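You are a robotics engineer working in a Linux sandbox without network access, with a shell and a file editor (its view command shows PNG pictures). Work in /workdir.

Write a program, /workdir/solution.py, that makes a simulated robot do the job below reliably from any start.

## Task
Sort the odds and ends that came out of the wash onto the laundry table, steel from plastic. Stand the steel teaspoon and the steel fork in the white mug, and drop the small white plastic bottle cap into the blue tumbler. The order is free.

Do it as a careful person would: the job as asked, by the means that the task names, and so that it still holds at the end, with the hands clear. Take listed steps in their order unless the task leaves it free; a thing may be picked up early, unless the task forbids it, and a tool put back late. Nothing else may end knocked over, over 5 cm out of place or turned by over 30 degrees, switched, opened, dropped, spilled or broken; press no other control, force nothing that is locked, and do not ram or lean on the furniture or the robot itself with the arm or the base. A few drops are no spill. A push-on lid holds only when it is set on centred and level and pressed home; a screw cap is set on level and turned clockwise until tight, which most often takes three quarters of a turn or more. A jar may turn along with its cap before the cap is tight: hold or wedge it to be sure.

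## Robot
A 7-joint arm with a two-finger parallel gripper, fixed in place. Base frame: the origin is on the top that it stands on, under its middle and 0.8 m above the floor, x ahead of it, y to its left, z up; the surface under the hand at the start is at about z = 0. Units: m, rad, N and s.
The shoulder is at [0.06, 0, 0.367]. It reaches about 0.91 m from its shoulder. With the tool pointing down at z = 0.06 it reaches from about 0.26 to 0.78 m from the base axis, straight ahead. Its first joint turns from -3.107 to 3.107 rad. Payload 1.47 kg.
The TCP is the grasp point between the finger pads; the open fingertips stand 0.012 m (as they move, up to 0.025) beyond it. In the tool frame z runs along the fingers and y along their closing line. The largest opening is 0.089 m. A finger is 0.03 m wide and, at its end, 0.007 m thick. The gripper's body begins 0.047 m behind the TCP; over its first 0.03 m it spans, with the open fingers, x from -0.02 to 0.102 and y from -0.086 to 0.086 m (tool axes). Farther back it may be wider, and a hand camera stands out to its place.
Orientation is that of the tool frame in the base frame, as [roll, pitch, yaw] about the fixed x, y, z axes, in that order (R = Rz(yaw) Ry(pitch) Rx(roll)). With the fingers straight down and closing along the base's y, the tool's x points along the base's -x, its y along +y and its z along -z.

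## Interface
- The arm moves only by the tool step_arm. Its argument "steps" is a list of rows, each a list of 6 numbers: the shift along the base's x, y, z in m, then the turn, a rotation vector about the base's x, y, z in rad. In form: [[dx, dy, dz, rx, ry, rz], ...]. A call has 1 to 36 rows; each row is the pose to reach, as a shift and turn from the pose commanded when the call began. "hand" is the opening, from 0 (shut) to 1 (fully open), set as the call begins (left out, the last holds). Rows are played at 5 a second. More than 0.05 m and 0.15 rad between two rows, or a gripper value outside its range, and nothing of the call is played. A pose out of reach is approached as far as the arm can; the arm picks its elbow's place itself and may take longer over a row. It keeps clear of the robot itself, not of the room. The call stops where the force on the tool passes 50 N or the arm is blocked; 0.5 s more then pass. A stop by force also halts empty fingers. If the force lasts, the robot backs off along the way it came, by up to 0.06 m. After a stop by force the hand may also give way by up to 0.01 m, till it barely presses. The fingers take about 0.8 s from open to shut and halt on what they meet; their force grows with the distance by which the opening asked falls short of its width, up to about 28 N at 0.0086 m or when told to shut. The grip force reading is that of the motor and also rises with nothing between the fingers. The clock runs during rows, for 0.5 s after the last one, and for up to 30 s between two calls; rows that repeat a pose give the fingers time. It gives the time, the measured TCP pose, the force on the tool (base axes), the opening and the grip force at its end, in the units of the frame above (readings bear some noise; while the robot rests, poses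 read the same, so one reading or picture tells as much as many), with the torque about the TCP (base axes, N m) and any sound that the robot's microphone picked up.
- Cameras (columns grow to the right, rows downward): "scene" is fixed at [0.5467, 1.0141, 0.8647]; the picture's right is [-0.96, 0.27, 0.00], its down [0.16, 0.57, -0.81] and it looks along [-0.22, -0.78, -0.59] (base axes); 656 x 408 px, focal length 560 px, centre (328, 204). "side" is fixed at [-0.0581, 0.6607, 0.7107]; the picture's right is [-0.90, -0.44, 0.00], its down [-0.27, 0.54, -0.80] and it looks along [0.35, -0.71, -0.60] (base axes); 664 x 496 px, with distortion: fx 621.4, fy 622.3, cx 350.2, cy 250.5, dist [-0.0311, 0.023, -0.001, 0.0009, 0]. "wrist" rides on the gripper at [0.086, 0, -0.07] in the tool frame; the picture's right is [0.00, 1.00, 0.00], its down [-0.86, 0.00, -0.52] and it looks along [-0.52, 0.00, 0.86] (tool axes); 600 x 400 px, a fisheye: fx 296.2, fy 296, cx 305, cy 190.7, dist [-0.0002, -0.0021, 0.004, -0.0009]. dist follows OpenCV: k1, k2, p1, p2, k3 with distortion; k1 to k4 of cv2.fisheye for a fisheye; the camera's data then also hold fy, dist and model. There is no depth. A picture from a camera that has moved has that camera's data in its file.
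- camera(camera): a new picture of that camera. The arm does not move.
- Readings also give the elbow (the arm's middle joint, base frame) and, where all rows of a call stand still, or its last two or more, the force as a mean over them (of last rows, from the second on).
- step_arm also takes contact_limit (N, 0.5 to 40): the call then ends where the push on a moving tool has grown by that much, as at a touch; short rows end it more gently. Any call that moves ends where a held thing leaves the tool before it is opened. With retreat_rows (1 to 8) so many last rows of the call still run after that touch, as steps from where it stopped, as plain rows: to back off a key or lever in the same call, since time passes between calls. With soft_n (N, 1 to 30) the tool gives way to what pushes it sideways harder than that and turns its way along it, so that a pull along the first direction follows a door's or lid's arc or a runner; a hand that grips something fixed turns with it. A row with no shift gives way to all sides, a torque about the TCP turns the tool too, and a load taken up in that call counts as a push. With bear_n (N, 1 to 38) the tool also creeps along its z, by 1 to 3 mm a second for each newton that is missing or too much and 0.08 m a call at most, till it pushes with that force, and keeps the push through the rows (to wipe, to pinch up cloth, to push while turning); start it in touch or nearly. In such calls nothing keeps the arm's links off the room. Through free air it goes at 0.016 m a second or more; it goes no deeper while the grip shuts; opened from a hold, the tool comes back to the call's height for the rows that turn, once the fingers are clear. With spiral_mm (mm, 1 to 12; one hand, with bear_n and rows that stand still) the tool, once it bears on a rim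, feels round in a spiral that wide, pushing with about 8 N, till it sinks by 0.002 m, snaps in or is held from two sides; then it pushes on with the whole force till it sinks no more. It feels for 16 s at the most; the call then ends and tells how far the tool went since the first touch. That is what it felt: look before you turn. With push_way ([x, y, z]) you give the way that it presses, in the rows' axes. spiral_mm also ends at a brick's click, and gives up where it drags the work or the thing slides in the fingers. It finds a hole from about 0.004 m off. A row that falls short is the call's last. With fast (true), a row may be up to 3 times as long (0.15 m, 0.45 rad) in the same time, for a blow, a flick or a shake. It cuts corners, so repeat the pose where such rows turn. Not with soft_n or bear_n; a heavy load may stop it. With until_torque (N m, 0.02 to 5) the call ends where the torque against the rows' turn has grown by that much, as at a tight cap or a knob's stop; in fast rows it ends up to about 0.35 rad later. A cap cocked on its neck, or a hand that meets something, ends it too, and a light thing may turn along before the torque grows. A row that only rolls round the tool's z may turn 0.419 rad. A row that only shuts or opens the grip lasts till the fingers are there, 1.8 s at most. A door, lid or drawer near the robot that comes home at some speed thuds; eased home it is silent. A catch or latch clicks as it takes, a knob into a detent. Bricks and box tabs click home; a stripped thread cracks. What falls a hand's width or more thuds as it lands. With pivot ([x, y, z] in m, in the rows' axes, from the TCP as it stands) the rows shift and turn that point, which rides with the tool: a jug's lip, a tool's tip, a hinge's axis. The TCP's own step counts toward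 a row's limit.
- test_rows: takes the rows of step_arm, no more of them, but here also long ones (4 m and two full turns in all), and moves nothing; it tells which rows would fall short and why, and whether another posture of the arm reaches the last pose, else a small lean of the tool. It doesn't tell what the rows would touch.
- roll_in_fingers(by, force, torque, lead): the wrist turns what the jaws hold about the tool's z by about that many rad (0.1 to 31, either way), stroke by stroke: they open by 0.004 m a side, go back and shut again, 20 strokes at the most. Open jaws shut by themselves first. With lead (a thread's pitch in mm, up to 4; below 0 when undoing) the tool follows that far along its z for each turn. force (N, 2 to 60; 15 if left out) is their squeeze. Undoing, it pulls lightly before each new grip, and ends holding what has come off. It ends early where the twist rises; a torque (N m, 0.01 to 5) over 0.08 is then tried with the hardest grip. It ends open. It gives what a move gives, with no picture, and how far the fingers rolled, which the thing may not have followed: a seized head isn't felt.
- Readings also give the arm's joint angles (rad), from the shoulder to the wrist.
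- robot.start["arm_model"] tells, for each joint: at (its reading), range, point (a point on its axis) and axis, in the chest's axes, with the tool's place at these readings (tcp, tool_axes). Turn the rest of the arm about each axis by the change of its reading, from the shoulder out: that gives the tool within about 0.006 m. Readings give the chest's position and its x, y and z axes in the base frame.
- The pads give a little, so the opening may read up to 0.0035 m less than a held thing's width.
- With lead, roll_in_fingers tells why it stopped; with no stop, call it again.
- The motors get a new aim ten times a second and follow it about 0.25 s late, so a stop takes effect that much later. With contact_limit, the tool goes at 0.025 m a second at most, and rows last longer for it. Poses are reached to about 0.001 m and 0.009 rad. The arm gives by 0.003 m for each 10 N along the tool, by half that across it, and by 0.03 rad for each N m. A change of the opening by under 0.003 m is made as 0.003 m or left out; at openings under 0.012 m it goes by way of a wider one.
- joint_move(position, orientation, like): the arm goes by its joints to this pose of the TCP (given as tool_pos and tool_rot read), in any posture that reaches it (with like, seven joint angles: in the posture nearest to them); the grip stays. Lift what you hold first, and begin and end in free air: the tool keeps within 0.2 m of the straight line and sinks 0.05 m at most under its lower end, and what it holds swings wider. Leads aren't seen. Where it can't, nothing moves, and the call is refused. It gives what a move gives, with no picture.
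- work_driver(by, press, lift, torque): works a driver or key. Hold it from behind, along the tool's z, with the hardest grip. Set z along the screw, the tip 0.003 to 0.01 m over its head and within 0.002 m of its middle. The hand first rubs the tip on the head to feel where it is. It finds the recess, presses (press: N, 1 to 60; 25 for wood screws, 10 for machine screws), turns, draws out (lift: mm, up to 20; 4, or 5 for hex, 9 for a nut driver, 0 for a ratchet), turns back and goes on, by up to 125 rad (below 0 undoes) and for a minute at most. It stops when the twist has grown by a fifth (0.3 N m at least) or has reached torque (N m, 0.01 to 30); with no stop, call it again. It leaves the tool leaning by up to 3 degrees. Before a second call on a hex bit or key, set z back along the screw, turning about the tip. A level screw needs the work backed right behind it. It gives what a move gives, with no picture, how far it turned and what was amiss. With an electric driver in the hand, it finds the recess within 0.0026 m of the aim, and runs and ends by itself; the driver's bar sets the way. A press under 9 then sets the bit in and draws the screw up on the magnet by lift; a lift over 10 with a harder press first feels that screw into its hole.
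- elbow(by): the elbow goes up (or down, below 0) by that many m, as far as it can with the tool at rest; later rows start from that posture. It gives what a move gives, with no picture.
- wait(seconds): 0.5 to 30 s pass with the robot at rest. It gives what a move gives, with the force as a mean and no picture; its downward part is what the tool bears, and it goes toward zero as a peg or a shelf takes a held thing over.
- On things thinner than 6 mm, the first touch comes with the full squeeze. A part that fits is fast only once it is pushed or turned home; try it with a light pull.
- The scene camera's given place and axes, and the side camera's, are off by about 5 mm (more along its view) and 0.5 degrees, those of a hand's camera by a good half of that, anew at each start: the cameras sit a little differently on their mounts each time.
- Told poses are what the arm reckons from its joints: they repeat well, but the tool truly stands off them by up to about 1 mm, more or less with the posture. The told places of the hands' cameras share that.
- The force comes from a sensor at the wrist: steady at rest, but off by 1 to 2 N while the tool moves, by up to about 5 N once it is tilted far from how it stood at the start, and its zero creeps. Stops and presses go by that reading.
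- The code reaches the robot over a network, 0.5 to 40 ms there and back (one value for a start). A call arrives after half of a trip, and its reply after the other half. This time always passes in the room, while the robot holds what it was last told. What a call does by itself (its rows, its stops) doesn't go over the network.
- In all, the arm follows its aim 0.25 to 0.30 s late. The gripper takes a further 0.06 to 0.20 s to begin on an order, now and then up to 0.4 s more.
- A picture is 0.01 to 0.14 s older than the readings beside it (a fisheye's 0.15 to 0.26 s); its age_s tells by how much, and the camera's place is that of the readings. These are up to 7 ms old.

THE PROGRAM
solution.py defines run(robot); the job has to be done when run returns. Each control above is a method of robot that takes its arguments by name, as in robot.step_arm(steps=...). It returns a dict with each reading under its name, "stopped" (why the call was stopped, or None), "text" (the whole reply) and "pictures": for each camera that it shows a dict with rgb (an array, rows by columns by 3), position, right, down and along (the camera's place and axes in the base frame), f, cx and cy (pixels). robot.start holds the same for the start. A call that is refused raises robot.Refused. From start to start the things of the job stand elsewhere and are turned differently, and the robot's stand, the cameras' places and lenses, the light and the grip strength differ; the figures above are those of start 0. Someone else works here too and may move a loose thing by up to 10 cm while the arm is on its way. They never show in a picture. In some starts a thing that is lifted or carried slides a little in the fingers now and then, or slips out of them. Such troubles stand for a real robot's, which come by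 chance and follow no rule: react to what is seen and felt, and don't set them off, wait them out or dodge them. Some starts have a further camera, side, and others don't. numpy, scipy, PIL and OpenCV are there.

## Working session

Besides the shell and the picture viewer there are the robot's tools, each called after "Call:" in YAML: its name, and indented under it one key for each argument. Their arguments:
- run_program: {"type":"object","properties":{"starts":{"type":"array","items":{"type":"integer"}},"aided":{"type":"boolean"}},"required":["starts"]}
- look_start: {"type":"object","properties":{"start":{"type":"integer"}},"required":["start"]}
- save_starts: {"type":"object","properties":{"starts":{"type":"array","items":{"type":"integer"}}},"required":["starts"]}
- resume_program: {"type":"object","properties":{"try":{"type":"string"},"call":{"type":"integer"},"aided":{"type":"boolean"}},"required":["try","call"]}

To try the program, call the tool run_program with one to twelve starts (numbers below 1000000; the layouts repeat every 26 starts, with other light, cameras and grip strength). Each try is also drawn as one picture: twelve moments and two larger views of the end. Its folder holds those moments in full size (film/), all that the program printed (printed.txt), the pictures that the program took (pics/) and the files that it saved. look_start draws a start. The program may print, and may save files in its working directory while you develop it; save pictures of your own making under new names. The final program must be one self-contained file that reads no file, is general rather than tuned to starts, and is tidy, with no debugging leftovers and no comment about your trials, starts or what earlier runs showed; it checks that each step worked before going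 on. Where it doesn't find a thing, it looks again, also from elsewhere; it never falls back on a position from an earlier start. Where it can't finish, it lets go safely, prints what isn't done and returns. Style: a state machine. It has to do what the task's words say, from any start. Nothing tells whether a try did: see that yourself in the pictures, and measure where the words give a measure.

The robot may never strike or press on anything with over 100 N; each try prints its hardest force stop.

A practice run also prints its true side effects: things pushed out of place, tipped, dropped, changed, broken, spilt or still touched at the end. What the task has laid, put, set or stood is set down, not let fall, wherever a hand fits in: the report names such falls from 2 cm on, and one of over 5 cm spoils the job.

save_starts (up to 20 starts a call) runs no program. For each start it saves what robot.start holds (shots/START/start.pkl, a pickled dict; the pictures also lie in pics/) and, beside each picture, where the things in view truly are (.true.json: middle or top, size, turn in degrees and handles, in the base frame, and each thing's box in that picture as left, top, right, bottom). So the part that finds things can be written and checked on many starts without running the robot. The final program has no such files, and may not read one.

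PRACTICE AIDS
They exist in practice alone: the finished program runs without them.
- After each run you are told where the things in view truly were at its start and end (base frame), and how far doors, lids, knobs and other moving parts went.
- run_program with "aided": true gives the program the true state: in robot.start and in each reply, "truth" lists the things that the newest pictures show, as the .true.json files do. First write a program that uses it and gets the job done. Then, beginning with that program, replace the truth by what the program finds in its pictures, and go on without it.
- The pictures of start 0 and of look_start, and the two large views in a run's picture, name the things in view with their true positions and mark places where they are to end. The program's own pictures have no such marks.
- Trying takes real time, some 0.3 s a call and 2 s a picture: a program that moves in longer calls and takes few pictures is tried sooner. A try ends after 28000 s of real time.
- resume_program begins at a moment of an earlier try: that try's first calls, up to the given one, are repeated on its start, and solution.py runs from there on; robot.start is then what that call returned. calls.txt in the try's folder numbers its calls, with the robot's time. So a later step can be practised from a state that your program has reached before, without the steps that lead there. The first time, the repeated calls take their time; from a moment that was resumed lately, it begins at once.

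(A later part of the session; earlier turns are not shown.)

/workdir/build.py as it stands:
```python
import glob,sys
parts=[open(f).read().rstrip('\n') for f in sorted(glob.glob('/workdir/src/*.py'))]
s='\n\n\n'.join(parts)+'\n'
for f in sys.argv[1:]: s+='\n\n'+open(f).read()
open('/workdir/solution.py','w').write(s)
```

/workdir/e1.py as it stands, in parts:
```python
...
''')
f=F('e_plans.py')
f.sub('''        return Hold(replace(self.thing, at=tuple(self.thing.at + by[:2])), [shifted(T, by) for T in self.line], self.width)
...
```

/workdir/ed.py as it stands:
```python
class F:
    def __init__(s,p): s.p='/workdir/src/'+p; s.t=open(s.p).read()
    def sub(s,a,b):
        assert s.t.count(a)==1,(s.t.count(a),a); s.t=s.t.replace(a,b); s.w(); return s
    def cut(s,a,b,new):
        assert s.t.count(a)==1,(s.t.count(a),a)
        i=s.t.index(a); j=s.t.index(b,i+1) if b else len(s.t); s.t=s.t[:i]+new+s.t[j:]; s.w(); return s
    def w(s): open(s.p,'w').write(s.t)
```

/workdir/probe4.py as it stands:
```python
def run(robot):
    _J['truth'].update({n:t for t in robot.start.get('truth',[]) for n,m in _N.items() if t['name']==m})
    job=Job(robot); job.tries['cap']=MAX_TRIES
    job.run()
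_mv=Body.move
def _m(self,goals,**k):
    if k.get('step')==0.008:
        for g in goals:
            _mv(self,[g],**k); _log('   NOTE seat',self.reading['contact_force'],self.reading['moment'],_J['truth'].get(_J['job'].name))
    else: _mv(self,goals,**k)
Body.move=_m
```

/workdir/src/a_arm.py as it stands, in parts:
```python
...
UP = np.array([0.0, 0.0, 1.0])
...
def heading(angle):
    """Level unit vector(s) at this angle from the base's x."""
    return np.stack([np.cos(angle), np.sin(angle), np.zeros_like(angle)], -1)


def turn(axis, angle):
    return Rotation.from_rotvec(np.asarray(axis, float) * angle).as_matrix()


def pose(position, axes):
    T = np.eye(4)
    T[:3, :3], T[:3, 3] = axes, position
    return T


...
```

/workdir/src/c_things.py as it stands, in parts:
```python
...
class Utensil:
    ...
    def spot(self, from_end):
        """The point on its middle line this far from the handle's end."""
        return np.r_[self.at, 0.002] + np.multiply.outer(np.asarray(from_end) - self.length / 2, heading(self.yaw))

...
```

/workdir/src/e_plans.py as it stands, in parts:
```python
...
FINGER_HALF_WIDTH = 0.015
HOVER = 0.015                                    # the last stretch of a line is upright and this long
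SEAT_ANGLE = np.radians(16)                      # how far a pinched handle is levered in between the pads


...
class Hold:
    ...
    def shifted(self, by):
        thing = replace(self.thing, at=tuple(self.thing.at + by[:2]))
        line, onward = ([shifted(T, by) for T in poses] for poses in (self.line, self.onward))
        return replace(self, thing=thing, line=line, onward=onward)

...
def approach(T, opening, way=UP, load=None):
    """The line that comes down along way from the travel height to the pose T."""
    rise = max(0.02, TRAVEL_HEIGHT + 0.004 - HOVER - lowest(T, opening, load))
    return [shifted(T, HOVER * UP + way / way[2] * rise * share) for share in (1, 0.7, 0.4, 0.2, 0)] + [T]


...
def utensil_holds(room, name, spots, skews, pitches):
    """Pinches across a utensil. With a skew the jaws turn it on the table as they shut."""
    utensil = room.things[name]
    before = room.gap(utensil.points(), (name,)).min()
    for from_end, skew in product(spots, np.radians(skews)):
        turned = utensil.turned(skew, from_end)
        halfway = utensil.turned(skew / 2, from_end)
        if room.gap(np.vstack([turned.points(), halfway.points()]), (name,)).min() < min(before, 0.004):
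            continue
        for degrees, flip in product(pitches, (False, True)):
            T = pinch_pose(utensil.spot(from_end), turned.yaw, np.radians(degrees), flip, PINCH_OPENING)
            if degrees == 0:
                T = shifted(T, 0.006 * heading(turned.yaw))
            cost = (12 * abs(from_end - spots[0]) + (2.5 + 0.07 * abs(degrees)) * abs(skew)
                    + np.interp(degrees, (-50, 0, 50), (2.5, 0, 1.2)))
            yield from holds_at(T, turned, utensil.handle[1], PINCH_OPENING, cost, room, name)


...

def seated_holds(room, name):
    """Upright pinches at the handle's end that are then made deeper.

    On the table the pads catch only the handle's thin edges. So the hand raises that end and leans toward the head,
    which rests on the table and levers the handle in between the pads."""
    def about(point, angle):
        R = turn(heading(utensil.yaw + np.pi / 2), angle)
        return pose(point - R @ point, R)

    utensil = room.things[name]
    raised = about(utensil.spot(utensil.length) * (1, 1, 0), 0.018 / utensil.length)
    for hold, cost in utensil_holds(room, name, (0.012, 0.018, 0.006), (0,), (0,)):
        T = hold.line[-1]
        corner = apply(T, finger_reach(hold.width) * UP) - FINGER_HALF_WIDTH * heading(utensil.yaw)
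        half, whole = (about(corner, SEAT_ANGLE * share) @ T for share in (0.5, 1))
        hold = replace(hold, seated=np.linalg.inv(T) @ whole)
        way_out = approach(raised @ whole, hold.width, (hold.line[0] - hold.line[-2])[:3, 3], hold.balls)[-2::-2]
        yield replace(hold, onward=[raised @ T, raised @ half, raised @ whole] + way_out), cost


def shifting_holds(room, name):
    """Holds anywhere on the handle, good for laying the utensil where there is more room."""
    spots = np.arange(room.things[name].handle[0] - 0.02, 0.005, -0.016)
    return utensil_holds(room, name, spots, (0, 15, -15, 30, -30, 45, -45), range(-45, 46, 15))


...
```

```bash
cd /workdir; for r in 044_start2017 044_start2014; do echo == $r; awk '/HOLD/{p=1} /STATE verify|STATE choose/{p=0} p' runs/$r/log.txt | grep -v -E 'camera|OBS|STATE|ROUTE' | grep -E 'HOLD|seat|off=|SETBACK|force|N' | sed -e "s/'name.*'centre'//; s/'size[^y]*'yaw/yaw/; s/'handles.*//" | cut -c1-200; done
```

```text
== 044_start2017
   HOLD pitch 0A w=0.0170 shift=False spine=[ 0.0128  0.      0.0221 -0.165   0.     -0.0289]
   NOTE lies True
  35 step_arm  cl= t=56.5 p=[ 0.2852 -0.077   0.0405] f=[-0.3 -0.2 -0.6] m=[ 0.   -0.04  0.01] w=0.0139 g=26.6    off=[-4.1  0.2 26.3] SLID
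   NOTE seat [-0.3, -0.2, -0.6] [0.0, -0.04, 0.01] {: [0.301, -0.001, 0.01], yaw': 78.0, 'tilt': 5, 'foot_top_z': [0.0, 0.02], 
  36 step_arm  cl= t=58.3 p=[ 0.2851 -0.0743  0.0386] f=[ 0.6 -0.4  1.9] m=[ 0.28 -0.02 -0.06] w=0.0139 g=27.1    off=[-3.4  0.  14.6] SLID
   NOTE seat [0.6, -0.4, 1.9] [0.28, -0.02, -0.06] {: [0.301, -0.001, 0.01], yaw': 78.0, 'tilt': 5, 'foot_top_z': [0.0, 0.019], 
  37 step_arm  cl= t=60.0 p=[ 0.2859 -0.0706  0.0369] f=[ 0.4 -0.4  0.8] m=[ 0.17 -0.01 -0.04] w=0.0139 g=26.6    off=[-0.2  0.3  2.8] SLID
   NOTE seat [0.4, -0.4, 0.8] [0.17, -0.01, -0.04] {: [0.3, -0.001, 0.009], yaw': 78.0, 'tilt': 4, 'foot_top_z': [0.0, 0.018], 
  38 step_arm  cl= t=62.4 p=[ 0.2863 -0.0707  0.1566] f=[ 0.1  0.  -0.2] m=[-0.02  0.01  0.01] w=0.0139 g=27.1    off=[-0.6 -0.3  3. ]
  39 joint_move  cl= t=64.1 p=[ 0.4114 -0.0508  0.2037] f=[ 0.3  0.1 -0.6] m=[-0.07  0.02 -0.02] w=0.0139 g=27.0 dq=0.04   off=[-0.4  0.4  3.4]
  40 joint_move  cl= t=65.4 p=[0.5291 0.0256 0.2753] f=[ 0.1 -0.4 -0.8] m=[-0.02 -0.02  0.03] w=0.0139 g=26.6 dq=0.02   off=[-0.4  0.2  2.4]
  41 joint_move  cl= t=66.5 p=[0.5723 0.0327 0.2758] f=[ 0.5 -0.1 -0.9] m=[-0.05 -0.02 -0.04] w=0.0139 g=26.7 dq=0.01   off=[0.  0.1 3.3]
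  42 joint_move  cl= t=67.6 p=[0.6096 0.08   0.275 ] f=[ 0.5  0.3 -0.6] m=[-0.04 -0.03 -0.08] w=0.0139 g=26.8 dq=0.00   off=[-0.7  0.3  3.1]
  49 step_arm  cl=3.5 t=75.7 p=[0.6089 0.0804 0.1763] f=[ 0.3  0.2 -0.6] m=[-0.03 -0.04 -0.05] w=0.0139 g=26.7    off=[ 0.1 -0.5  3.3]
  50 step_arm  cl=2.5 t=78.9 p=[0.609  0.0807 0.1594] f=[ 0.3  0.3 -1. ] m=[-0.07 -0.08 -0.06] w=0.0139 g=26.7  TOUCH  off=[-0.  -0.2  3. ]
  57 step_arm 0.3707865168539326 cl= t=83.3 p=[0.6091 0.0806 0.1596] f=[ 0.4  0.3 -0.7] m=[-0.08 -0.09 -0.08] w=0.0331 g=0.0    off=[-7.7  1.   6.2] SLID
   HOLD pitch -30B w=0.0120 shift=True spine=[-0.0466  0.      0.0581  0.066  -0.     -0.0069]
   NOTE lies True
  85 step_arm  cl= t=127.8 p=[0.1941 0.0824 0.0535] f=[0.5 0.  0.1] m=[ 0.01  0.05 -0.01] w=0.0 g=20.4  LEFT  off=[ 9.1  7.2 23. ] SLID
SETBACK teaspoon grasp the hand did not arrive: stopped in row 3: the held thing left the tool; the commanded pose is now the measured one
   HOLD pitch -30B w=0.0120 shift=True spine=[-0.0466 -0.      0.0581  0.066  -0.     -0.0069]
   NOTE lies True
  112 step_arm  cl= t=171.5 p=[0.2255 0.1264 0.1454] f=[ 0.2  0.2 -0.2] m=[-0.02  0.02  0.02] w=0.0099 g=26.4    off=[0.1 0.8 0.4]
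  113 joint_move  cl= t=173.7 p=[0.3084 0.1486 0.1569] f=[ 0.3  0.2 -0.3] m=[-0.05  0.05  0.01] w=0.0099 g=27.4 dq=0.05   off=[0.4 0.7 0.7]
  114 joint_move  cl= t=174.5 p=[0.3365 0.1261 0.1499] f=[ 0.3 -0.1  0.1] m=[0.02 0.03 0.  ] w=0.0099 g=27.4 dq=0.07   off=[0.6 0.7 0.7]
  115 step_arm  cl=3.5 t=179.7 p=[0.3359 0.1257 0.0439] f=[0.3 0.4 0.1] m=[-0.04  0.03  0.01] w=0.0099 g=26.4    off=[0.3 1.2 0.9]
  116 step_arm  cl=2.5 t=182.4 p=[0.3368 0.1258 0.0307] f=[0.2 0.2 1.3] m=[0.   0.04 0.  ] w=0.0099 g=26.8  TOUCH  off=[-0.3  0.7  1. ]
  117 step_arm 0.3707865168539326 cl= t=183.6 p=[0.3368 0.1258 0.0306] f=[0.4 0.  0.6] m=[0.05 0.04 0.  ] w=0.0331 g=0.0    off=[0.1 0.7 1.8]
   HOLD pitch 0A w=0.0120 shift=False spine=[ 0.0185  0.      0.0237 -0.1064  0.     -0.0121]
   NOTE lies True
  146 step_arm  cl= t=228.4 p=[0.3199 0.0833 0.0394] f=[ 0.  -0.2 -0.4] m=[0.02 0.   0.01] w=0.0099 g=26.6    off=[-1.4 -0.5 16.6] SLID
   NOTE seat [0.0, -0.2, -0.4] [0.02, 0.0, 0.01] {: [0.336, 0.122, 0.011], yaw': 68.0, 'tilt': 8, 'foot_top_z': [0.0, 0.022], 
  147 step_arm  cl= t=230.2 p=[0.3221 0.0859 0.038 ] f=[ 0.7 -0.7  0.8] m=[ 0.11  0.09 -0.01] w=0.0099 g=27.1    off=[-0.4 -0.5 10.5] SLID
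   NOTE seat [0.7, -0.7, 0.8] [0.11, 0.09, -0.01] {: [0.337, 0.121, 0.01], yaw': 68.0, 'tilt': 7, 'foot_top_z': [0.0, 0.02], 
  148 step_arm  cl= t=231.9 p=[0.3228 0.089  0.0341] f=[0.5 0.1 0.4] m=[ 0.05  0.04 -0.01] w=0.0099 g=27.1    off=[ 1.4 -0.   5.1] SLID
   NOTE seat [0.5, 0.1, 0.4] [0.05, 0.04, -0.01] {: [0.336, 0.121, 0.007], yaw': 68.0, 'tilt': 4, 'foot_top_z': [0.0, 0.015], 
  149 step_arm  cl= t=234.5 p=[0.3227 0.0885 0.1548] f=[ 0.4  0.2 -0.1] m=[-0.02  0.05  0.  ] w=0.0099 g=26.8    off=[1.  0.  4.3]
  150 joint_move  cl= t=237.8 p=[0.3907 0.0776 0.1716] f=[ 0.6 -0.1 -0.2] m=[ 0.01  0.1  -0.03] w=0.0099 g=27.1 dq=0.02   off=[ 0.8 -0.1  4.6]
  151 joint_move  cl= t=239.2 p=[0.5628 0.1559 0.1628] f=[ 0.5  0.5 -0.9] m=[-0.06  0.02 -0.04] w=0.0099 g=27.3 dq=0.01   off=[ 1.2 -0.2  4.2]
  152 joint_move  cl= t=240.5 p=[0.6585 0.276  0.1917] f=[ 0.1 -0.5 -0.5] m=[ 0.08 -0.04  0.05] w=0.0099 g=26.9 dq=0.03   off=[1.1 0.  5. ]
  153 joint_move  cl= t=241.8 p=[0.6613 0.3823 0.1998] f=[ 0.  -0.2 -0.7] m=[ 0.05 -0.04 -0.01] w=0.0099 g=27.1 dq=0.01   off=[ 1.1 -0.1  4.4]
  154 joint_move  cl= t=243.1 p=[0.6232 0.4111 0.1709] f=[ 0.3 -0.2 -0.4] m=[0.05 0.03 0.02] w=0.0099 g=26.8 dq=0.01   off=[1.6 0.2 5. ]
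  155 joint_move  cl= t=244.4 p=[0.6134 0.3502 0.1602] f=[ 0.1 -0.3  0.1] m=[0.06 0.04 0.02] w=0.0099 g=27.3 dq=0.01   off=[ 0.4 -0.6  6. ]
  156 joint_move  cl= t=245.8 p=[0.649  0.2604 0.2421] f=[ 1.1  0.5 -0.6] m=[-0.1   0.08 -0.13] w=0.0099 g=26.5 dq=0.01   off=[1.1 0.3 5.4]
  157 joint_move  cl= t=246.8 p=[0.6202 0.1856 0.2329] f=[0.8 0.9 0. ] m=[ 0.    0.06 -0.12] w=0.0099 g=26.8 dq=0.03   off=[-0.5 -0.3  6.6]
  158 joint_move  cl= t=247.9 p=[0.5826 0.1463 0.2612] f=[ 0.7  1.2 -0.1] m=[ 0.04  0.01 -0.1 ] w=0.0099 g=27.3 dq=0.01   off=[-0.  -0.3  6.6]
  159 joint_move  cl= t=248.8 p=[0.5745 0.1219 0.2274] f=[0.5 0.9 0.7] m=[ 0.14 -0.01 -0.05] w=0.0099 g=27.3 dq=0.01   off=[0.  0.4 6.6]
  166 step_arm  cl=3.5 t=256.9 p=[0.5741 0.1218 0.1278] f=[0.5 1.1 0. ] m=[ 0.05  0.01 -0.05] w=0.0099 g=27.1    off=[0.7 0.2 5.4]
  167 step_arm  cl=2.5 t=260.3 p=[0.5745 0.1224 0.1101] f=[0.2 1.  0.7] m=[ 0.06  0.   -0.01] w=0.0099 g=26.7  TOUCH  off=[0.5 0.6 5. ]
  174 step_arm 0.3707865168539326 cl= t=264.6 p=[0.5742 0.1218 0.1102] f=[0.3 1.  0.1] m=[ 0.03  0.01 -0.01] w=0.0328 g=0.0    off=[-6.1 -1.   9.9] SLID
== 044_start2014
   HOLD pitch 0A w=0.0170 shift=False spine=[ 0.012  -0.      0.0228 -0.173   0.      0.0228]
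   NOTE lies True
  32 step_arm  cl= t=57.0 p=[ 0.3162 -0.041   0.0636] f=[ 0.1 -0.1  0.1] m=[0.   0.02 0.  ] w=0.0 g=23.1  LEFT  off=[-22.2 -14.4  38.6] SLID
SETBACK fork grasp the hand did not arrive: stopped in row 5: the held thing left the tool; the commanded pose is now the measured one
   HOLD pitch 0A w=0.0170 shift=False spine=[ 0.012   0.      0.0228 -0.173   0.      0.0228]
   NOTE lies True
  62 step_arm  cl= t=112.4 p=[ 0.3946 -0.0467  0.1421] f=[ 0.   0.  -0.7] m=[ 0.   -0.02  0.01] w=0.014 g=27.5    off=[-0.2 -0.8  0.3]
  63 joint_move  cl= t=115.7 p=[ 0.3495 -0.0257  0.1657] f=[ 0.8 -0.3 -0.2] m=[0.04 0.09 0.05] w=0.014 g=28.1 dq=0.03   off=[-0.1  0.   0.2]
  64 joint_move  cl= t=116.9 p=[ 0.3205 -0.0681  0.1891] f=[ 0.7  0.  -0.9] m=[0.02 0.05 0.07] w=0.014 g=28.4 dq=0.04   off=[-0.1 -0.5  6. ] SLID
  65 joint_move  cl= t=118.2 p=[ 0.3021 -0.1163  0.2248] f=[ 0.  -0.5 -0.7] m=[ 0.07 -0.05  0.04] w=0.014 g=28.2 dq=0.02   off=[ 0.2 -0.2  6.3]
  66 joint_move  cl= t=119.5 p=[ 0.2733 -0.1784  0.2661] f=[ 0.1 -0.3 -0.3] m=[ 0.01 -0.04  0.05] w=0.014 g=27.8 dq=0.03   off=[0.2 0.  6.9]
  67 joint_move  cl= t=120.6 p=[ 0.2613 -0.2615  0.2862] f=[ 0.1 -0.9 -0.5] m=[ 0.05 -0.03  0.1 ] w=0.014 g=27.3 dq=0.04   off=[ 0.9 -0.6 13.5] SLID
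  68 joint_move  cl= t=121.7 p=[ 0.2127 -0.3426  0.3072] f=[ 0.  -0.8  0. ] m=[0.05 0.02 0.09] w=0.014 g=28.1 dq=0.06   off=[ 0.6 -0.3 13.7]
  69 joint_move  cl= t=122.7 p=[ 0.1978 -0.3627  0.283 ] f=[-0.2 -0.5 -0.4] m=[ 0.01 -0.04  0.06] w=0.014 g=28.1 dq=0.06   off=[ 1.1  0.3 13.2]
  76 step_arm  cl=3.5 t=130.9 p=[ 0.1983 -0.3622  0.1845] f=[ 0.1 -0.6 -0.1] m=[0.04 0.01 0.07] w=0.014 g=28.0    off=[ 0.3  0.1 12.8]
  77 step_arm  cl=2.5 t=132.6 p=[ 0.1982 -0.3622  0.1793] f=[ 0.3 -0.7 -0.3] m=[ 0.   -0.02  0.06] w=0.014 g=28.3  TOUCH  off=[ 0.6  0.3 12.8]
  84 step_arm 0.3707865168539326 cl= t=137.0 p=[ 0.1983 -0.3622  0.1792] f=[ 0.  -0.6  0.1] m=[ 0.02 -0.01  0.08] w=0.0329 g=0.0    off=[-14.7  -2.9  13.5] SLID
   HOLD pitch -15B w=0.0120 shift=True spine=[-0.0531  0.      0.041   0.0724  0.      0.0074]
   NOTE lies True
  110 step_arm 0.0 cl= t=179.9 p=[ 0.1024 -0.1768  0.0301] f=[ 0.  -0.5  1.8] m=[0.06 0.02 0.01] w=0.0 g=21.4  stopped in row 1: the force on the tool passed its limit at 68 N (the readings are from a
SETBACK teaspoon grasp the jaws shut to 0.0000 m, not to 0.0120 m
  111 step_arm 0.3707865168539326 cl= t=181.1 p=[ 0.1023 -0.1773  0.0296] f=[ 0.2 -0.4 -0.3] m=[0.06 0.02 0.03] w=0.0329 g=0.1    stops so far: 1, the hardest at 68 N
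  112 step_arm  cl= t=183.8 p=[ 0.1552 -0.2655  0.1459] f=[ 0.5 -0.3 -0.5] m=[0.05 0.06 0.03] w=0.0329 g=0.1    stops so far: 1, the hardest at 68 N
   HOLD pitch -30B w=0.0120 shift=True spine=[-0.0189  0.      0.0421  0.0937  0.     -0.0229]
  129 step_arm  cl=3.5 t=211.4 p=[ 0.1065 -0.151   0.0363] f=[ 0.  -0.3 -0.2] m=[0.04 0.   0.02] w=0.0329 g=0.0    stops so far: 1, the hardest at 68 N
  130 step_arm  cl=2.5 t=213.0 p=[ 0.1055 -0.1514  0.0303] f=[ 0.1 -0.1  0. ] m=[0.   0.01 0.02] w=0.0329 g=0.0    stops so far: 1, the hardest at 68 N
  131 step_arm  cl= t=214.3 p=[ 0.1053 -0.1513  0.0292] f=[ 0.1 -0.4 -0.1] m=[0.04 0.01 0.03] w=0.0329 g=0.0    stops so far: 1, the hardest at 68 N
  132 step_arm  cl= t=215.7 p=[ 0.1052 -0.1513  0.0289] f=[-0.3  0.1  2.9] m=[ 0.   -0.04  0.03] w=0.0329 g=0.0    stops so far: 1, the hardest at 68 N
  133 step_arm 0.0 cl= t=217.0 p=[ 0.1052 -0.1514  0.0292] f=[-0.2 -1.   2.7] m=[0.01 0.03 0.02] w=0.0101 g=27.2    stops so far: 1, the hardest at 68 N
  134 step_arm  cl= t=219.8 p=[ 0.0925 -0.208   0.1462] f=[ 0.3 -0.2 -0.3] m=[0.03 0.03 0.03] w=0.0101 g=27.7    off=[-0.5 -1.2 -0.6] stops so far: 1, the hardest at 68 N
  135 joint_move  cl= t=221.7 p=[ 0.1678 -0.1838  0.1551] f=[ 0.1 -0.4 -0.3] m=[ 0.06 -0.01  0.02] w=0.0101 g=28.2 dq=0.02   off=[-0.2 -0.8 -0.1] stops so far: 1, the hardest at 68 N
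  136 joint_move  cl= t=222.8 p=[ 0.2274 -0.1394  0.1632] f=[ 0.  -0.2 -0.4] m=[ 0.04 -0.02  0.02] w=0.0101 g=27.6 dq=0.01   off=[ 0.2 -1.2  0. ] stops so far: 1, the hardest at 68 N
  137 joint_move  cl= t=223.9 p=[ 0.3235 -0.0426  0.1495] f=[ 0.1 -0.3 -0.6] m=[0.06 0.01 0.02] w=0.0101 g=27.7 dq=0.08   off=[ 0.1 -1.1 -0.7] stops so far: 1, the hardest at 68 N
  138 step_arm  cl=3.5 t=229.1 p=[ 0.3228 -0.0425  0.0446] f=[ 0.3 -0.5 -0.2] m=[0.06 0.03 0.05] w=0.0101 g=27.4    off=[ 0.2 -1.  -0.3] stops so far: 1, the hardest at 68 N
  139 step_arm  cl=2.5 t=230.6 p=[ 0.3239 -0.0423  0.0356] f=[ 0.1 -0.4 -0.1] m=[0.04 0.   0.03] w=0.0 g=22.8  LEFT  off=[ 3.8 -0.9  5.6] SLID stops so far: 1, the hardest at 68 N
SETBACK teaspoon set_down it slipped out of the fingers
  140 step_arm  cl= t=233.4 p=[ 0.3238 -0.0424  0.1505] f=[ 0.1 -0.1 -0.2] m=[0.02 0.01 0.02] w=0.0 g=22.2    stops so far: 1, the hardest at 68 N
   HOLD pitch 0A w=0.0120 shift=False spine=[ 0.0243  0.      0.0254 -0.1007  0.     -0.0104]
  157 step_arm  cl=3.5 t=261.0 p=[ 0.3261 -0.0307  0.0325] f=[ 0.3 -0.3 -0.2] m=[0.04 0.03 0.  ] w=0.0329 g=0.2    stops so far: 1, the hardest at 68 N
  158 step_arm  cl=2.5 t=262.6 p=[ 0.3269 -0.0294  0.025 ] f=[ 0.2 -0.1 -0.2] m=[0.   0.03 0.01] w=0.0329 g=0.0    stops so far: 1, the hardest at 68 N
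  159 step_arm  cl= t=263.9 p=[ 0.3271 -0.0294  0.0245] f=[1.2 0.  1.2] m=[-0.01  0.05  0.01] w=0.0329 g=0.3    stops so far: 1, the hardest at 68 N
  160 step_arm  cl= t=265.3 p=[ 0.3271 -0.0294  0.0245] f=[0.6 0.  4. ] m=[-0.02  0.03  0.01] w=0.0329 g=0.3    stops so far: 1, the hardest at 68 N
   NOTE lies True
  163 step_arm 0.0 cl= t=268.0 p=[ 0.3264 -0.0297  0.0248] f=[-0.1 -0.5  5. ] m=[-0.1   0.1   0.03] w=0.0101 g=27.3    stops so far: 1, the hardest at 68 N
  164 step_arm  cl= t=269.7 p=[ 0.3262 -0.0338  0.0381] f=[ 0.3 -0.1  0. ] m=[0.   0.04 0.01] w=0.0101 g=28.8    off=[-2.3 -0.2 14.2] SLID stops so far: 1, the hardest at 68 N
   NOTE seat [0.3, -0.1, 0.0] [0.0, 0.04, 0.01] {: [0.318, -0.07, 0.011], yaw': -103.0, 'tilt': 7, 'foot_top_z': [0.0, 0.022], 
  165 step_arm  cl= t=271.5 p=[ 0.3245 -0.0367  0.0361] f=[0.3 0.7 1.4] m=[-0.11  0.07  0.01] w=0.0101 g=27.8    off=[-1.7 -0.2  8.4] SLID stops so far: 1, the hardest at 68 N
   NOTE seat [0.3, 0.7, 1.4] [-0.11, 0.07, 0.01] {: [0.317, -0.07, 0.01], yaw': -102.0, 'tilt': 6, 'foot_top_z': [0.0, 0.019], 
  166 step_arm  cl= t=273.2 p=[ 0.3246 -0.04    0.0332] f=[0.7 0.1 0.2] m=[-0.06  0.05  0.06] w=0.0101 g=27.8    off=[-0.5  0.2  4. ] SLID stops so far: 1, the hardest at 68 N
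   NOTE seat [0.7, 0.1, 0.2] [-0.06, 0.05, 0.06] {: [0.318, -0.07, 0.007], yaw': -103.0, 'tilt': 4, 'foot_top_z': [0.0, 0.014], 
  167 step_arm  cl= t=275.8 p=[ 0.324  -0.0392  0.1543] f=[ 0.4 -0.3 -0.4] m=[0.06 0.04 0.03] w=0.0101 g=27.8    off=[-0.3  0.5  4.2] stops so far: 1, the hardest at 68 N
  168 joint_move  cl= t=281.4 p=[ 0.3862 -0.0248  0.2   ] f=[ 0.3 -0.2 -0.4] m=[0.03 0.02 0.02] w=0.0101 g=28.0 dq=0.03   off=[ 0.1 -0.6  4.5] stops so far: 1, the hardest at 68 N
  169 joint_move  cl= t=282.7 p=[ 0.3547 -0.1338  0.1624] f=[ 0.3 -0.2 -0.3] m=[0.02 0.03 0.01] w=0.0101 g=27.5 dq=0.02   off=[-0.2 -0.4  3.7] stops so far: 1, the hardest at 68 N
  170 joint_move  cl= t=283.9 p=[ 0.2942 -0.2454  0.167 ] f=[ 0.2 -0.4  0. ] m=[0.05 0.02 0.  ] w=0.0101 g=28.1 dq=0.01   off=[-0.3 -0.1  5.7] stops so far: 1, the hardest at 68 N
  171 joint_move  cl= t=285.1 p=[ 0.2134 -0.3379  0.221 ] f=[ 0.1 -0.5 -0.2] m=[ 0.03  0.01 -0.01] w=0.0101 g=27.8 dq=0.01   off=[-1.   0.1  5.8] stops so far: 1, the hardest at 68 N
  172 joint_move  cl= t=286.2 p=[ 0.1214 -0.3606  0.2131] f=[ 0.  -0.3 -0.3] m=[-0.01  0.01 -0.02] w=0.0101 g=28.0 dq=0.06   off=[-1.1 -1.1  5.4] stops so far: 1, the hardest at 68 N
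  173 joint_move  cl= t=287.5 p=[ 0.0117 -0.3635  0.2803] f=[ 0.4 -0.1 -0.2] m=[-0.03  0.01 -0.06] w=0.0101 g=28.2 dq=0.11   off=[-1.4 -0.8  5.4] stops so far: 1, the hardest at 68 N
  174 joint_move  cl= t=288.6 p=[ 0.1049 -0.3559  0.2465] f=[ 0.2 -0.1 -0.1] m=[-0.02  0.   -0.04] w=0.0101 g=27.8 dq=0.04   off=[-1.1 -0.1  5.4] stops so far: 1, the hardest at 68 N
  175 joint_move  cl= t=289.8 p=[ 0.1621 -0.3212  0.2218] f=[ 0.  -0.3 -0.2] m=[-0.04 -0.01 -0.03] w=0.0101 g=27.6 dq=0.05   off=[-1.2 -0.3  5.9] stops so far: 1, the hardest at 68 N
  182 step_arm  cl=3.5 t=298.0 p=[ 0.1638 -0.3215  0.1215] f=[ 0.  -0.2 -0.2] m=[-0.03 -0.01 -0.01] w=0.0101 g=28.2    off=[-1.9 -0.5  5.2] stops so far: 1, the hardest at 68 N
  183 step_arm  cl=2.5 t=301.0 p=[ 0.1632 -0.3218  0.1072] f=[ 0.  -0.4  0.2] m=[-0.05 -0.01 -0.02] w=0.0101 g=27.8  TOUCH  off=[-2.6 -0.   4.9] stops so far: 1, the hardest at 68 N
  190 step_arm 0.3707865168539326 cl= t=305.4 p=[ 0.1631 -0.3217  0.1074] f=[-0.2 -0.1  0. ] m=[-0.03 -0.01  0.02] w=0.0329 g=0.0    off=[-3.  -1.   8.2] SLID stops so far: 1, the hardest at 68 N
  192 step_arm  cl= t=309.2 p=[ 0.1636 -0.3216  0.2211] f=[-0.1 -0.3 -0.2] m=[-0.06 -0.01 -0.01] w=0.0329 g=0.2    stops so far: 1, the hardest at 68 N
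```

```bash
cd /workdir; grep -n -B16 -A6 '^  110 ' runs/044_start2014/log.txt | cut -c1-230; ls runs/044_start2014/look_10*; grep -l 'hardest' runs/*/log.txt 2>/dev/null; cat t9.py
```

```text
122-   OBS tumb 0.59 e=6 d=15.7 | mug 0.97 e=3 d=0.6 ears2 | *cap 1.00 e=3 d=0.7 | *teas 0.92 e=3 d=0.7 dy=-1 0.6s [ 0.7 -1.8  2.5  2.6 -1.1 -1.8] wall 0.446 -90.0 tray 0.011 0.194
123-STATE approach teaspoon [242s]
124-  98 step_arm 0.3707865168539326 cl= t=158.3 p=[ 0.1476 -0.206   0.1556] f=[ 0.1 -0.2 -0.2] m=[0.01 0.03 0.01] w=0.0329 g=0.1   
125-  99 joint_move  cl= t=161.3 p=[ 0.1624 -0.2322  0.1526] f=[ 0.1 -0.2 -0.1] m=[0.03 0.03 0.01] w=0.0329 g=0.1 dq=0.03  
126-  100 joint_move  cl= t=163.3 p=[ 0.1547 -0.2659  0.1457] f=[ 0.3 -0.5  0.1] m=[0.06 0.04 0.03] w=0.0329 g=0.1 dq=0.02  
127-  102 camera wrist cl= t=164.3 p=[ 0.1549 -0.2659  0.1459] f=[ 0.2 -0.3 -0.4] m=[0.05 0.03 0.02] w=0.0329 g=0.0   
128-   OBS *tumb 0.79 e=5 d=13.6 | mug 0.97 e=3 d=0.5 ears2 | *cap 0.92 e=3 d=1.1 | *teas 0.92 e=3 d=0.6 dy=-1 0.6s [ 0.8 -2.5  2.2  0.7 -1.2 -2.3] wall 0.446 -90.0 tray 0.011 0.194
129-   HOLD pitch -15B w=0.0120 shift=True spine=[-0.0531  0.      0.041   0.0724  0.      0.0074]
130-STATE grasp teaspoon [252s]
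131-  103 step_arm  cl=3.5 t=171.9 p=[ 0.1028 -0.1763  0.0348] f=[ 0.1 -0.5  0. ] m=[0.05 0.02 0.03] w=0.0329 g=0.1   
132-  104 step_arm  cl=2.5 t=173.4 p=[ 0.103  -0.1767  0.0289] f=[ 0.2 -0.4 -0.4] m=[0.06 0.01 0.03] w=0.0329 g=0.1   
133-  105 step_arm  cl= t=174.8 p=[ 0.1028 -0.1766  0.0278] f=[ 0.  -0.6 -0.2] m=[ 0.08 -0.01  0.03] w=0.0329 g=0.1   
134-  106 step_arm  cl= t=176.2 p=[ 0.1028 -0.1766  0.0278] f=[ 0.1 -0.4 -0.1] m=[0.06 0.   0.02] w=0.0329 g=0.1   
135-  107 step_arm  cl= t=177.5 p=[ 0.1028 -0.1767  0.0275] f=[ 0.2 -0.1  3.3] m=[0.06 0.07 0.  ] w=0.0333 g=0.5   
136-  109 camera wrist cl= t=178.5 p=[ 0.1028 -0.1766  0.0275] f=[ 0.1 -0.3  3.3] m=[0.08 0.06 0.01] w=0.0333 g=0.3   
137-   NOTE lies True
138:  110 step_arm 0.0 cl= t=179.9 p=[ 0.1024 -0.1768  0.0301] f=[ 0.  -0.5  1.8] m=[0.06 0.02 0.01] w=0.0 g=21.4  stopped in row 1: the force on the tool passed its limit at 68 N (the readings are from af  stops so far: 1, the ha
139-SETBACK teaspoon grasp the jaws shut to 0.0000 m, not to 0.0120 m
140-STATE recover teaspoon [269s]
141-  111 step_arm 0.3707865168539326 cl= t=181.1 p=[ 0.1023 -0.1773  0.0296] f=[ 0.2 -0.4 -0.3] m=[0.06 0.02 0.03] w=0.0329 g=0.1    stops so far: 1, the hardest at 68 N
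142-  112 step_arm  cl= t=183.8 p=[ 0.1552 -0.2655  0.1459] f=[ 0.5 -0.3 -0.5] m=[0.05 0.06 0.03] w=0.0329 g=0.1    stops so far: 1, the hardest at 68 N
143-STATE choose teaspoon [273s]
144-STATE search teaspoon [273s]
runs/044_start2014/look_102.pkl
runs/044_start2014/look_109.pkl
runs/044_start2014/log.txt
from lib import *
import sys
ims=[]
for a in sys.argv[1:]:
    run,ns=a.split(':'); L=looks(run)
    for fn in (L[slice(*map(int,ns.split('-')))] if '-' in ns else [f for f in L if int(f[-7:-4]) in map(int,ns.split(','))]):
        v,room,d=look(fn); im=(v.rgb*(0.6+0.4*v.open[...,None])).astype(np.uint8); im=cv2.resize(im,(600,400))
        cv2.putText(im,run[-7:]+' '+fn[-7:-4]+' '+str(d['state'])+' '+str(d['name']),(5,20),0,0.6,(255,255,0),2); ims.append(im)
im=tile(ims,3 if len(ims)>4 else 2)
save('pics/a.png',im if im.shape[1]<1500 else cv2.resize(im,None,fx=0.8,fy=0.8,interpolation=cv2.INTER_AREA))
```

```bash
cd /workdir; python t9.py 044_start2014:102,109; grep -A1 '^  10[79] ' runs/044_start2014/calls.txt | head; grep -E '^(10[789]|11[01]) ' runs/044_start2014/calls.txt; grep -E 'teas ' runs/044_start2014/log.txt | sed -n '1,40p' | grep -o 'teas[^|]*' | tail -8 | cut -c1-60; grep MOVED runs/044_start2014/log.txt
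```

```text
107 177.5 s step_arm
108 178.5 s wait
109 178.5 s camera
110 179.9 s step_arm
111 181.1 s step_arm
teas 0.91 e=4 d=2.3 dy=-1 0.6s [ 0.9 -2.5  2.2  0.7 -1.3 -2.
teas 0.92 e=5 d=1.8 dy=-2 0.5s [ 0.8 -2.4  2.2  0.9 -1.2 -2.
teas 0.91 e=3 d=1.4 dy=-1 0.5s [ 1.  -2.5  2.2  0.7 -1.6 -2.
teas 0.88 e=3 d=1.8 dy=-1 0.6s [ 1.4 -3.2  1.8 -1.  -2.5 -1.
teas 0.93 e=4 d=0.8 dy=-0 1.0s [ 1.4 -3.2  1.8 -1.  -2.5 -1.
teas 0.93 e=4 d=1.0 dy=-0 0.5s [ 1.5 -3.   1.9 -0.4 -2.8 -1.
teas 0.92 e=3 d=0.9 dy=-1 0.5s [ 1.5 -2.9  1.9 -0.2 -2.8 -1.
teas 0.93 e=3 d=0.6 dy=-1 0.4s [ 1.3 -3.1  1.9 -0.8 -2.5 -1.
   MOVED fork [0.189, -0.354, 0.078] -> [0.187, -0.359, 0.078] 156.0 52
```

View /workdir/pics/a.png

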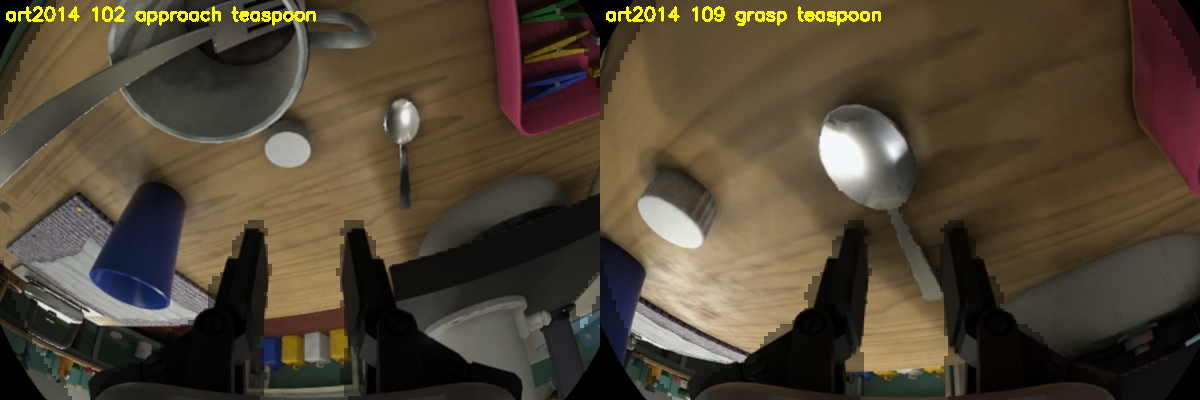

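```bash
cd /workdir
cat > p1.py <<'E'
from ed import F
f=F('e_plans.py')
f.sub('''SEAT_ANGLE = np.radians(16)                      # how far a pinched handle is levered in between the pads
''','')
f.cut('def seated_holds(room, name):','def shifting_holds','''def seated_holds(room, name):
    """Upright pinches near the handle's end that are then made deeper.

    On the table the pads catch only the handle's thin edges. So the hand rolls back onto the fingers' rear corner:
    the front corner raises the utensil, and the table pushes the end that sticks out behind in between the pads."""
    utensil, span = room.things[name], 2 * FINGER_HALF_WIDTH
    ahead, behind = heading(utensil.yaw), min(0.022, utensil.length - 0.116)

    def back_about(from_end, angle):
        point, R = utensil.spot(from_end) * (1, 1, 0), turn(np.cross(ahead, UP), angle)
        return pose(point - R @ point, R)

    for hold, cost in utensil_holds(room, name, (behind + FINGER_HALF_WIDTH - 0.006,), (0,), (0,)):
        for roll in np.radians((38, 28)):
            T, turned = hold.line[-1], roll - np.arcsin(np.sin(roll) * span / (span + behind))
            rolled = [shifted(back_about(behind, roll * share) @ T, 0.001 * UP) for share in (1 / 3, 2 / 3, 1)]
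            seated = replace(hold, seated=np.linalg.inv(T) @ back_about(behind + span, turned) @ T)
            way_out = approach(rolled[-1], hold.width, (hold.line[0] - hold.line[-2])[:3, 3], seated.balls)[-2::-2]
            yield replace(seated, onward=rolled + way_out), cost - 2 * roll


''')
f.sub('''        for degrees, flip in product(pitches, (False, True)):
            T = pinch''','''        for degrees, flip in product(pitches, (False, True)):
            if degrees and abs(np.tan(skew)) > 0.5 * abs(np.tan(np.radians(degrees))):
                continue          # the raised edge of a finger would wedge over the handle
            T = pinch''')
f.sub("handle[0] - 0.02, 0.005, -0.016","handle[0] - 0.026, 0.005, -0.014")
E
python p1.py; time OMP_NUM_THREADS=1 python t16.py f
```

```text
 0 f: | f 0A   way   45 lean 28 ent -21 c=0.6 dq=1.5 shift | t 0As  way   45 lean 20 ent -21 c=2.3 dq=2.3 clear 7 touch at 10/30 [7s]
 1 f: | f 30A  way   15 lean 10 ent -21 c=1.1 dq=1.7 | t 0B   way  -44 lean 10 ent -21 c=2.3 dq=2.6 clear 4 touch at 10/40 [8s]
 2 f: | f 0Bs  way  -15 lean 28 ent -21 c=1.1 dq=2.6 | t 0B   way  -45 lean 10 ent -21 c=2.5 dq=3.8 clear 4 touch at 15/35 [7s]
 3 f: | f 0B   way  -30 lean 20 ent -21 c=1.4 dq=4.2 | t 0B   way  -60 lean 20 ent -21 c=2.4 dq=2.3 clear 4 touch at 15/35 [6s]
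 4 f: shift | f 0As  way   45 lean 10 ent -21 c=1.1 dq=2.2 | t -10B way   75 lean 20 ent -21 c=2.2 dq=2.6 clear 4 touch at 15/35 [5s]
 5 f: | f 0As  way    0 lean 20 ent -21 c=1.2 dq=2.8 | t -10A way  -60 lean 10 ent -21 c=2.6 dq=3.9 clear 4 touch at 10/40 [5s]
 6 f: | f 0As  way    0 lean 20 ent -21 c=1.1 dq=2.7 | t 0A   way  -60 lean 10 ent -21 c=2.3 dq=2.9 clear 4 touch at 10/40 [7s]
 7 f: shift | f 0A   way   45 lean 28 ent -21 c=0.8 dq=2.2 shift | t 0Bs  way   75 lean 10 ent -21 c=2.2 dq=2.1 clear 4 touch at 15/35 [7s]
 8 f: | f 10B  way   74 lean 28 ent -21 c=1.0 dq=2.0 | t 10B  way   74 lean 20 ent -21 c=2.2 dq=1.5 clear 7 touch at 10/30 [9s]
 9 f: | f 0Bs  way   60 lean 20 ent -21 c=0.9 dq=1.8 | t 20A  way   30 lean 20 ent -21 c=1.7 dq=1.1 clear 4 touch at 15/35 [7s]
10 f: | f 0B   way  -30 lean 20 ent -21 c=0.9 dq=2.1 shift | t 0As  way  -60 lean 10 ent -21 c=2.4 dq=3.3 clear 4 touch at 15/35 [6s]
11 f: | f 30A  way  105 lean 28 ent -21 c=0.8 dq=1.9 shift | t 0B   way  105 lean 20 ent -21 c=2.6 dq=2.9 clear 7 touch at 10/30 [11s]
12 f: | f 0Bs  way  -61 lean 28 ent -21 c=1.1 dq=2.7 shift | t 0Bs  way  -61 lean 20 ent -21 c=2.8 dq=4.2 clear 7 touch at 10/30 [3s]
13 f: | f 0As  way   45 lean 28 ent -21 c=0.8 dq=2.0 | t -10B way   15 lean 20 ent -21 c=2.5 dq=2.1 clear 4 touch at 15/35 [4s]
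14 f: | f 10B  way   90 lean 28 ent -21 c=0.8 dq=1.6 | t 0As  way   90 lean 20 ent -21 c=2.5 dq=2.7 clear 7 touch at 10/30 [5s]
15 f: | f 0As  way   75 lean 28 ent -21 c=0.8 dq=2.0 shift | t 0As  way   45 lean 10 ent -21 c=2.4 dq=2.9 clear 4 touch at 15/35 [3s]
16 f: | f -10A way   30 lean 28 ent -21 c=1.1 dq=1.9 | t 0A   way   30 lean 20 ent -21 c=2.4 dq=1.8 clear 7 touch at 10/30 [9s]
17 f: | f 0As  way   45 lean 10 ent -21 c=1.1 dq=2.2 shift | t 0Bs  way   15 lean 10 ent -21 c=2.3 dq=2.7 clear 4 touch at 15/35 [4s]
18 f: | f 0B   way  -45 lean 20 ent -21 c=1.3 dq=3.7 | t 0As  way  -15 lean 10 ent -21 c=2.4 dq=2.8 clear 4 touch at 15/35 [3s]
19 f: | f 0As  way   46 lean 20 ent -21 c=0.8 dq=2.2 | t 0A   way   46 lean 20 ent -21 c=2.0 dq=1.4 clear 7 touch at 10/30 [7s]
20 f: | f 0As  way  -60 lean 20 ent -21 c=0.9 dq=2.4 | t -10B way  -60 lean 10 ent -21 c=2.8 dq=4.1 clear 7 touch at 10/25 [3s]
21 f: | f 40B  way   30 lean 20 ent -21 c=0.9 dq=1.6 | t 0B   way  -30 lean 10 ent -21 c=2.3 dq=3.0 clear 4 touch at 10/40 [7s]
22 f: | f 10A  way   45 lean 28 ent -21 c=0.5 dq=1.0 | t -10B way  -45 lean 10 ent -21 c=2.5 dq=3.2 clear 4 touch at 0/49 [5s]
23 f: | f 0A   way   29 lean 10 ent -21 c=1.1 dq=2.2 shift | t 0Bs  way   59 lean 10 ent -21 c=2.6 dq=1.9 clear 4 touch at 15/35 [5s]
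24 f: | f 10B  way  -75 lean 28 ent -21 c=0.9 dq=2.7 | t 20A  way  -45 lean 20 ent -21 c=2.2 dq=2.7 clear 4 touch at 15/35 [9s]
25 f: | f 10B  way   74 lean 28 ent -21 c=1.0 dq=2.0 | t 30A  way   14 lean 20 ent -21 c=2.3 dq=2.1 clear 4 touch at 10/44 [8s]
real	1m29.540s
user	2m50.294s
sys	0m2.817s
```

```bash
cd /workdir; python build.py devlog.py probe4.py; cat > seat.sh <<'E'
for r in "$@"; do echo == $r; awk '/HOLD/{p=1} /STATE verify|STATE choose/{p=0} p' runs/$r*/log.txt | grep -E 'HOLD|seat|off=|SETBACK' | sed -e "s/\[[^{]*{'name.*'centre'//; s/'size[^y]*'yaw/yaw/; s/'handles.*//; s/ cl=[0-9.]* t=/ /; s/ w=.*off=/ off=/; s/ stops so far.*//" | cut -c1-150; done
E
chmod +x seat.sh
```

```text
(no output)
```

Call:
run_program:
  starts: [2017,2014]
  aided: true

```text
start 2017: the program ran to its end; ended at 262 s after 172 calls; force stops 0; side effects: none; picture: runs/045_start2017/film.png
truly, at the start (base frame, m): teaspoon middle [0.192, 0.074, 0.002], turned 81.0 degrees; fork middle [0.301, -0.001, 0.002], turned 78.0 degrees; bottle cap middle [0.376, -0.205, 0.008], turned 102.0 degrees; plastic tumbler middle [0.19, 0.268, 0.053], turned 130.0 degrees; clothes peg middle [0.229, -0.223, 0.009], turned -131.0 degrees; peg jaw middle [0.222, -0.217, 0.009], turned to -0.0 degrees (shut 0.0, open 18.0); peg jaw middle [0.207, -0.201, 0.009], turned to -0.0 degrees (shut 0.0, open 18.0); clothes peg middle [0.244, -0.239, 0.009], turned 49.0 degrees; clothes peg middle [0.2, -0.195, 0.009], turned 48.0 degrees; peg jaw middle [0.251, -0.245, 0.009], turned to -0.0 degrees (shut 0.0, open 18.0); peg jaw middle [0.185, -0.179, 0.009], turned to -0.0 degrees (shut 0.0, open 18.0); clothes peg middle [0.266, -0.26, 0.009], turned 42.0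 degrees; clothes peg middle [0.178, -0.173, 0.009], turned 48.0 degrees; peg jaw middle [0.272, -0.267, 0.009], turned to -0.0 degrees (shut 0.0, open 18.0); clothes peg middle [0.163, -0.157, 0.009], turned -132.0 degrees; peg jaw middle [0.288, -0.283, 0.009], turned to -0.0 degrees (shut 0.0, open 18.0)
truly, at the end (base frame, m): teaspoon middle [0.577, 0.098, 0.061], turned 127.0 degrees; fork middle [0.599, 0.087, 0.079], turned 171.0 degrees; bottle cap middle [0.376, -0.205, 0.008], turned 102.0 degrees; plastic tumbler middle [0.19, 0.268, 0.053], turned 130.0 degrees; enamel mug middle [0.567, 0.087, 0.043], turned -116.0 degrees; peg jaw middle [0.157, -0.151, 0.009], turned to -0.0 degrees (shut 0.0, open 18.0); clothes peg middle [0.163, -0.157, 0.009], turned -132.0 degrees; clothes peg middle [0.178, -0.173, 0.009], turned 48.0 degrees; peg jaw middle [0.185, -0.179, 0.009], turned to -0.0 degrees (shut 0.0, open 18.0); clothes peg middle [0.2, -0.195, 0.009], turned 48.0 degrees; peg jaw middle [0.207, -0.201, 0.009], turned to -0.0 degrees (shut 0.0, open 18.0); peg jaw middle [0.222, -0.217, 0.009], turned to -0.0 degrees (shut 0.0, open 18.0); clothes peg middle [0.229, -0.223, 0.009], turned -131.0 degrees
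truly, parts that move: peg jaw turns from 0 (shut) to 18 (open) degrees: -0 at the start, -0 to -0 on the way, -0 at the end; peg jaw turns from 0 (shut) to 18 (open) degrees: -0 at the start, -0 to -0 on the way, -0 at the end; peg jaw turns from 0 (shut) to 18 (open) degrees: -0 at the start, -0 to -0 on the way, -0 at the end; peg jaw turns from 0 (shut) to 18 (open) degrees: -0 at the start, -0 to -0 on the way, -0 at the end; peg jaw turns from 0 (shut) to 18 (open) degrees: -0 at the start, -0 to -0 on the way, -0 at the end; peg jaw turns from 0 (shut) to 18 (open) degrees: -0 at the start, -0 to -0 on the way, -0 at the end; peg jaw turns from 0 (shut) to 18 (open) degrees: -0 at the start, -0 to -0 on the way, -0 at the end; laundry window casement turns from 0 (shut) to 70 (open) degrees: 0 at the start, 0 to 0 on the way, 0 at the end
fork, grasp: it has been moved
teaspoon, grasp: the hand did not arrive: out of reach
Not done: the cap was not seen to be in the tumbler.
The fork is in the mug.

start 2014: the program ran to its end; ended at 239 s after 156 calls; force stops 0; side effects: none; picture: runs/045_start2014/film.png
truly, at the start (base frame, m): teaspoon middle [0.101, -0.179, 0.002], turned -99.0 degrees; mug top [0.164, -0.343, 0.004], turned 156.0 degrees; fork middle [0.215, -0.065, 0.002], turned -160.0 degrees; bottle cap middle [0.181, -0.24, 0.008], turned 95.0 degrees; plastic tumbler middle [0.335, -0.229, 0.053], turned 128.0 degrees; enamel mug middle [0.15, -0.337, 0.043], turned 156.0 degrees; laundry window casement middle [0.083, -0.549, 0.692], turned to 0.0 degrees (shut 0.0, open 70.0); peg jaw middle [-0.046, -0.35, 0.009], turned to -0.0 degrees (shut 0.0, open 18.0); clothes peg middle [-0.046, -0.341, 0.009],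 turned 4.0 degrees; clothes peg middle [-0.046, -0.32, 0.009], turned -176.0 degrees; clothes peg middle [-0.046, -0.372, 0.009], turned -3.0 degrees; peg jaw middle [-0.046, -0.381, 0.009], turned to -0.0 degrees (shut 0.0, open 18.0); peg jaw middle [-0.046, -0.311, 0.009], turned to -0.0 degrees (shut 0.0, open 18.0); peg jaw middle [-0.046, -0.288, 0.009], turned to -0.0 degrees (shut 0.0, open 18.0); peg jaw middle [-0.046, -0.404, 0.009], turned to -0.0 degrees (shut 0.0, open 18.0); clothes peg middle [-0.046, -0.279, 0.009], turned 3.0 degrees
truly, at the end (base frame, m): teaspoon middle [0.171, -0.343, 0.069], turned -1.0 degrees; fork middle [0.146, -0.365, 0.08], turned 67.0 degrees; bottle cap middle [0.181, -0.24, 0.008], turned 95.0 degrees; plastic tumbler middle [0.335, -0.229, 0.053], turned 128.0 degrees; enamel mug middle [0.149, -0.337, 0.043], turned 157.0 degrees; clothes peg middle [-0.046, -0.227, 0.009], turned -177.0 degrees; peg jaw middle [-0.046, -0.218, 0.009], turned to -0.0 degrees (shut 0.0, open 18.0); clothes peg middle [-0.046, -0.248, 0.009], turned 3.0 degrees; peg jaw middle [-0.046, -0.257, 0.009], turned to -0.0 degrees (shut 0.0, open 18.0); clothes peg middle [-0.046, -0.279, 0.009], turned 3.0 degrees; peg jaw middle [-0.046, -0.288, 0.009], turned to -0.0 degrees (shut 0.0, open 18.0); peg jaw middle [-0.046, -0.311, 0.009], turned to -0.0 degrees (shut 0.0, open 18.0); clothes peg middle [-0.046, -0.32, 0.009], turned -176.0 degrees; clothes peg middle [-0.046, -0.341, 0.009], turned 4.0 degrees; peg jaw middle [-0.046, -0.35, 0.009], turned to -0.0 degrees (shut 0.0, open 18.0); clothes peg middle [-0.046, -0.372, 0.009], turned -3.0 degrees
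truly, parts that move: laundry window casement turns from 0 (shut) to 70 (open) degrees: 0 at the start, 0 to 0 on the way, 0 at the end; peg jaw turns from 0 (shut) to 18 (open) degrees: -0 at the start, -0 to -0 on the way, -0 at the end; peg jaw turns from 0 (shut) to 18 (open) degrees: -0 at the start, -0 to -0 on the way, -0 at the end; peg jaw turns from 0 (shut) to 18 (open) degrees: -0 at the start, -0 to -0 on the way, -0 at the end; peg jaw turns from 0 (shut) to 18 (open) degrees: -0 at the start, -0 to -0 on the way, -0 at the end; peg jaw turns from 0 (shut) to 18 (open) degrees: -0 at the start, -0 to -0 on the way, -0 at the end; peg jaw turns from 0 (shut) to 18 (open) degrees: -0 at the start, -0 to -0 on the way, -0 at the end; peg jaw turns from 0 (shut) to 18 (open) degrees: -0 at the start, -0 to -0 on the way, -0 at the end
Not done: the cap was not seen to be in the tumbler.
The fork is in the mug.
The teaspoon is in the mug.
```

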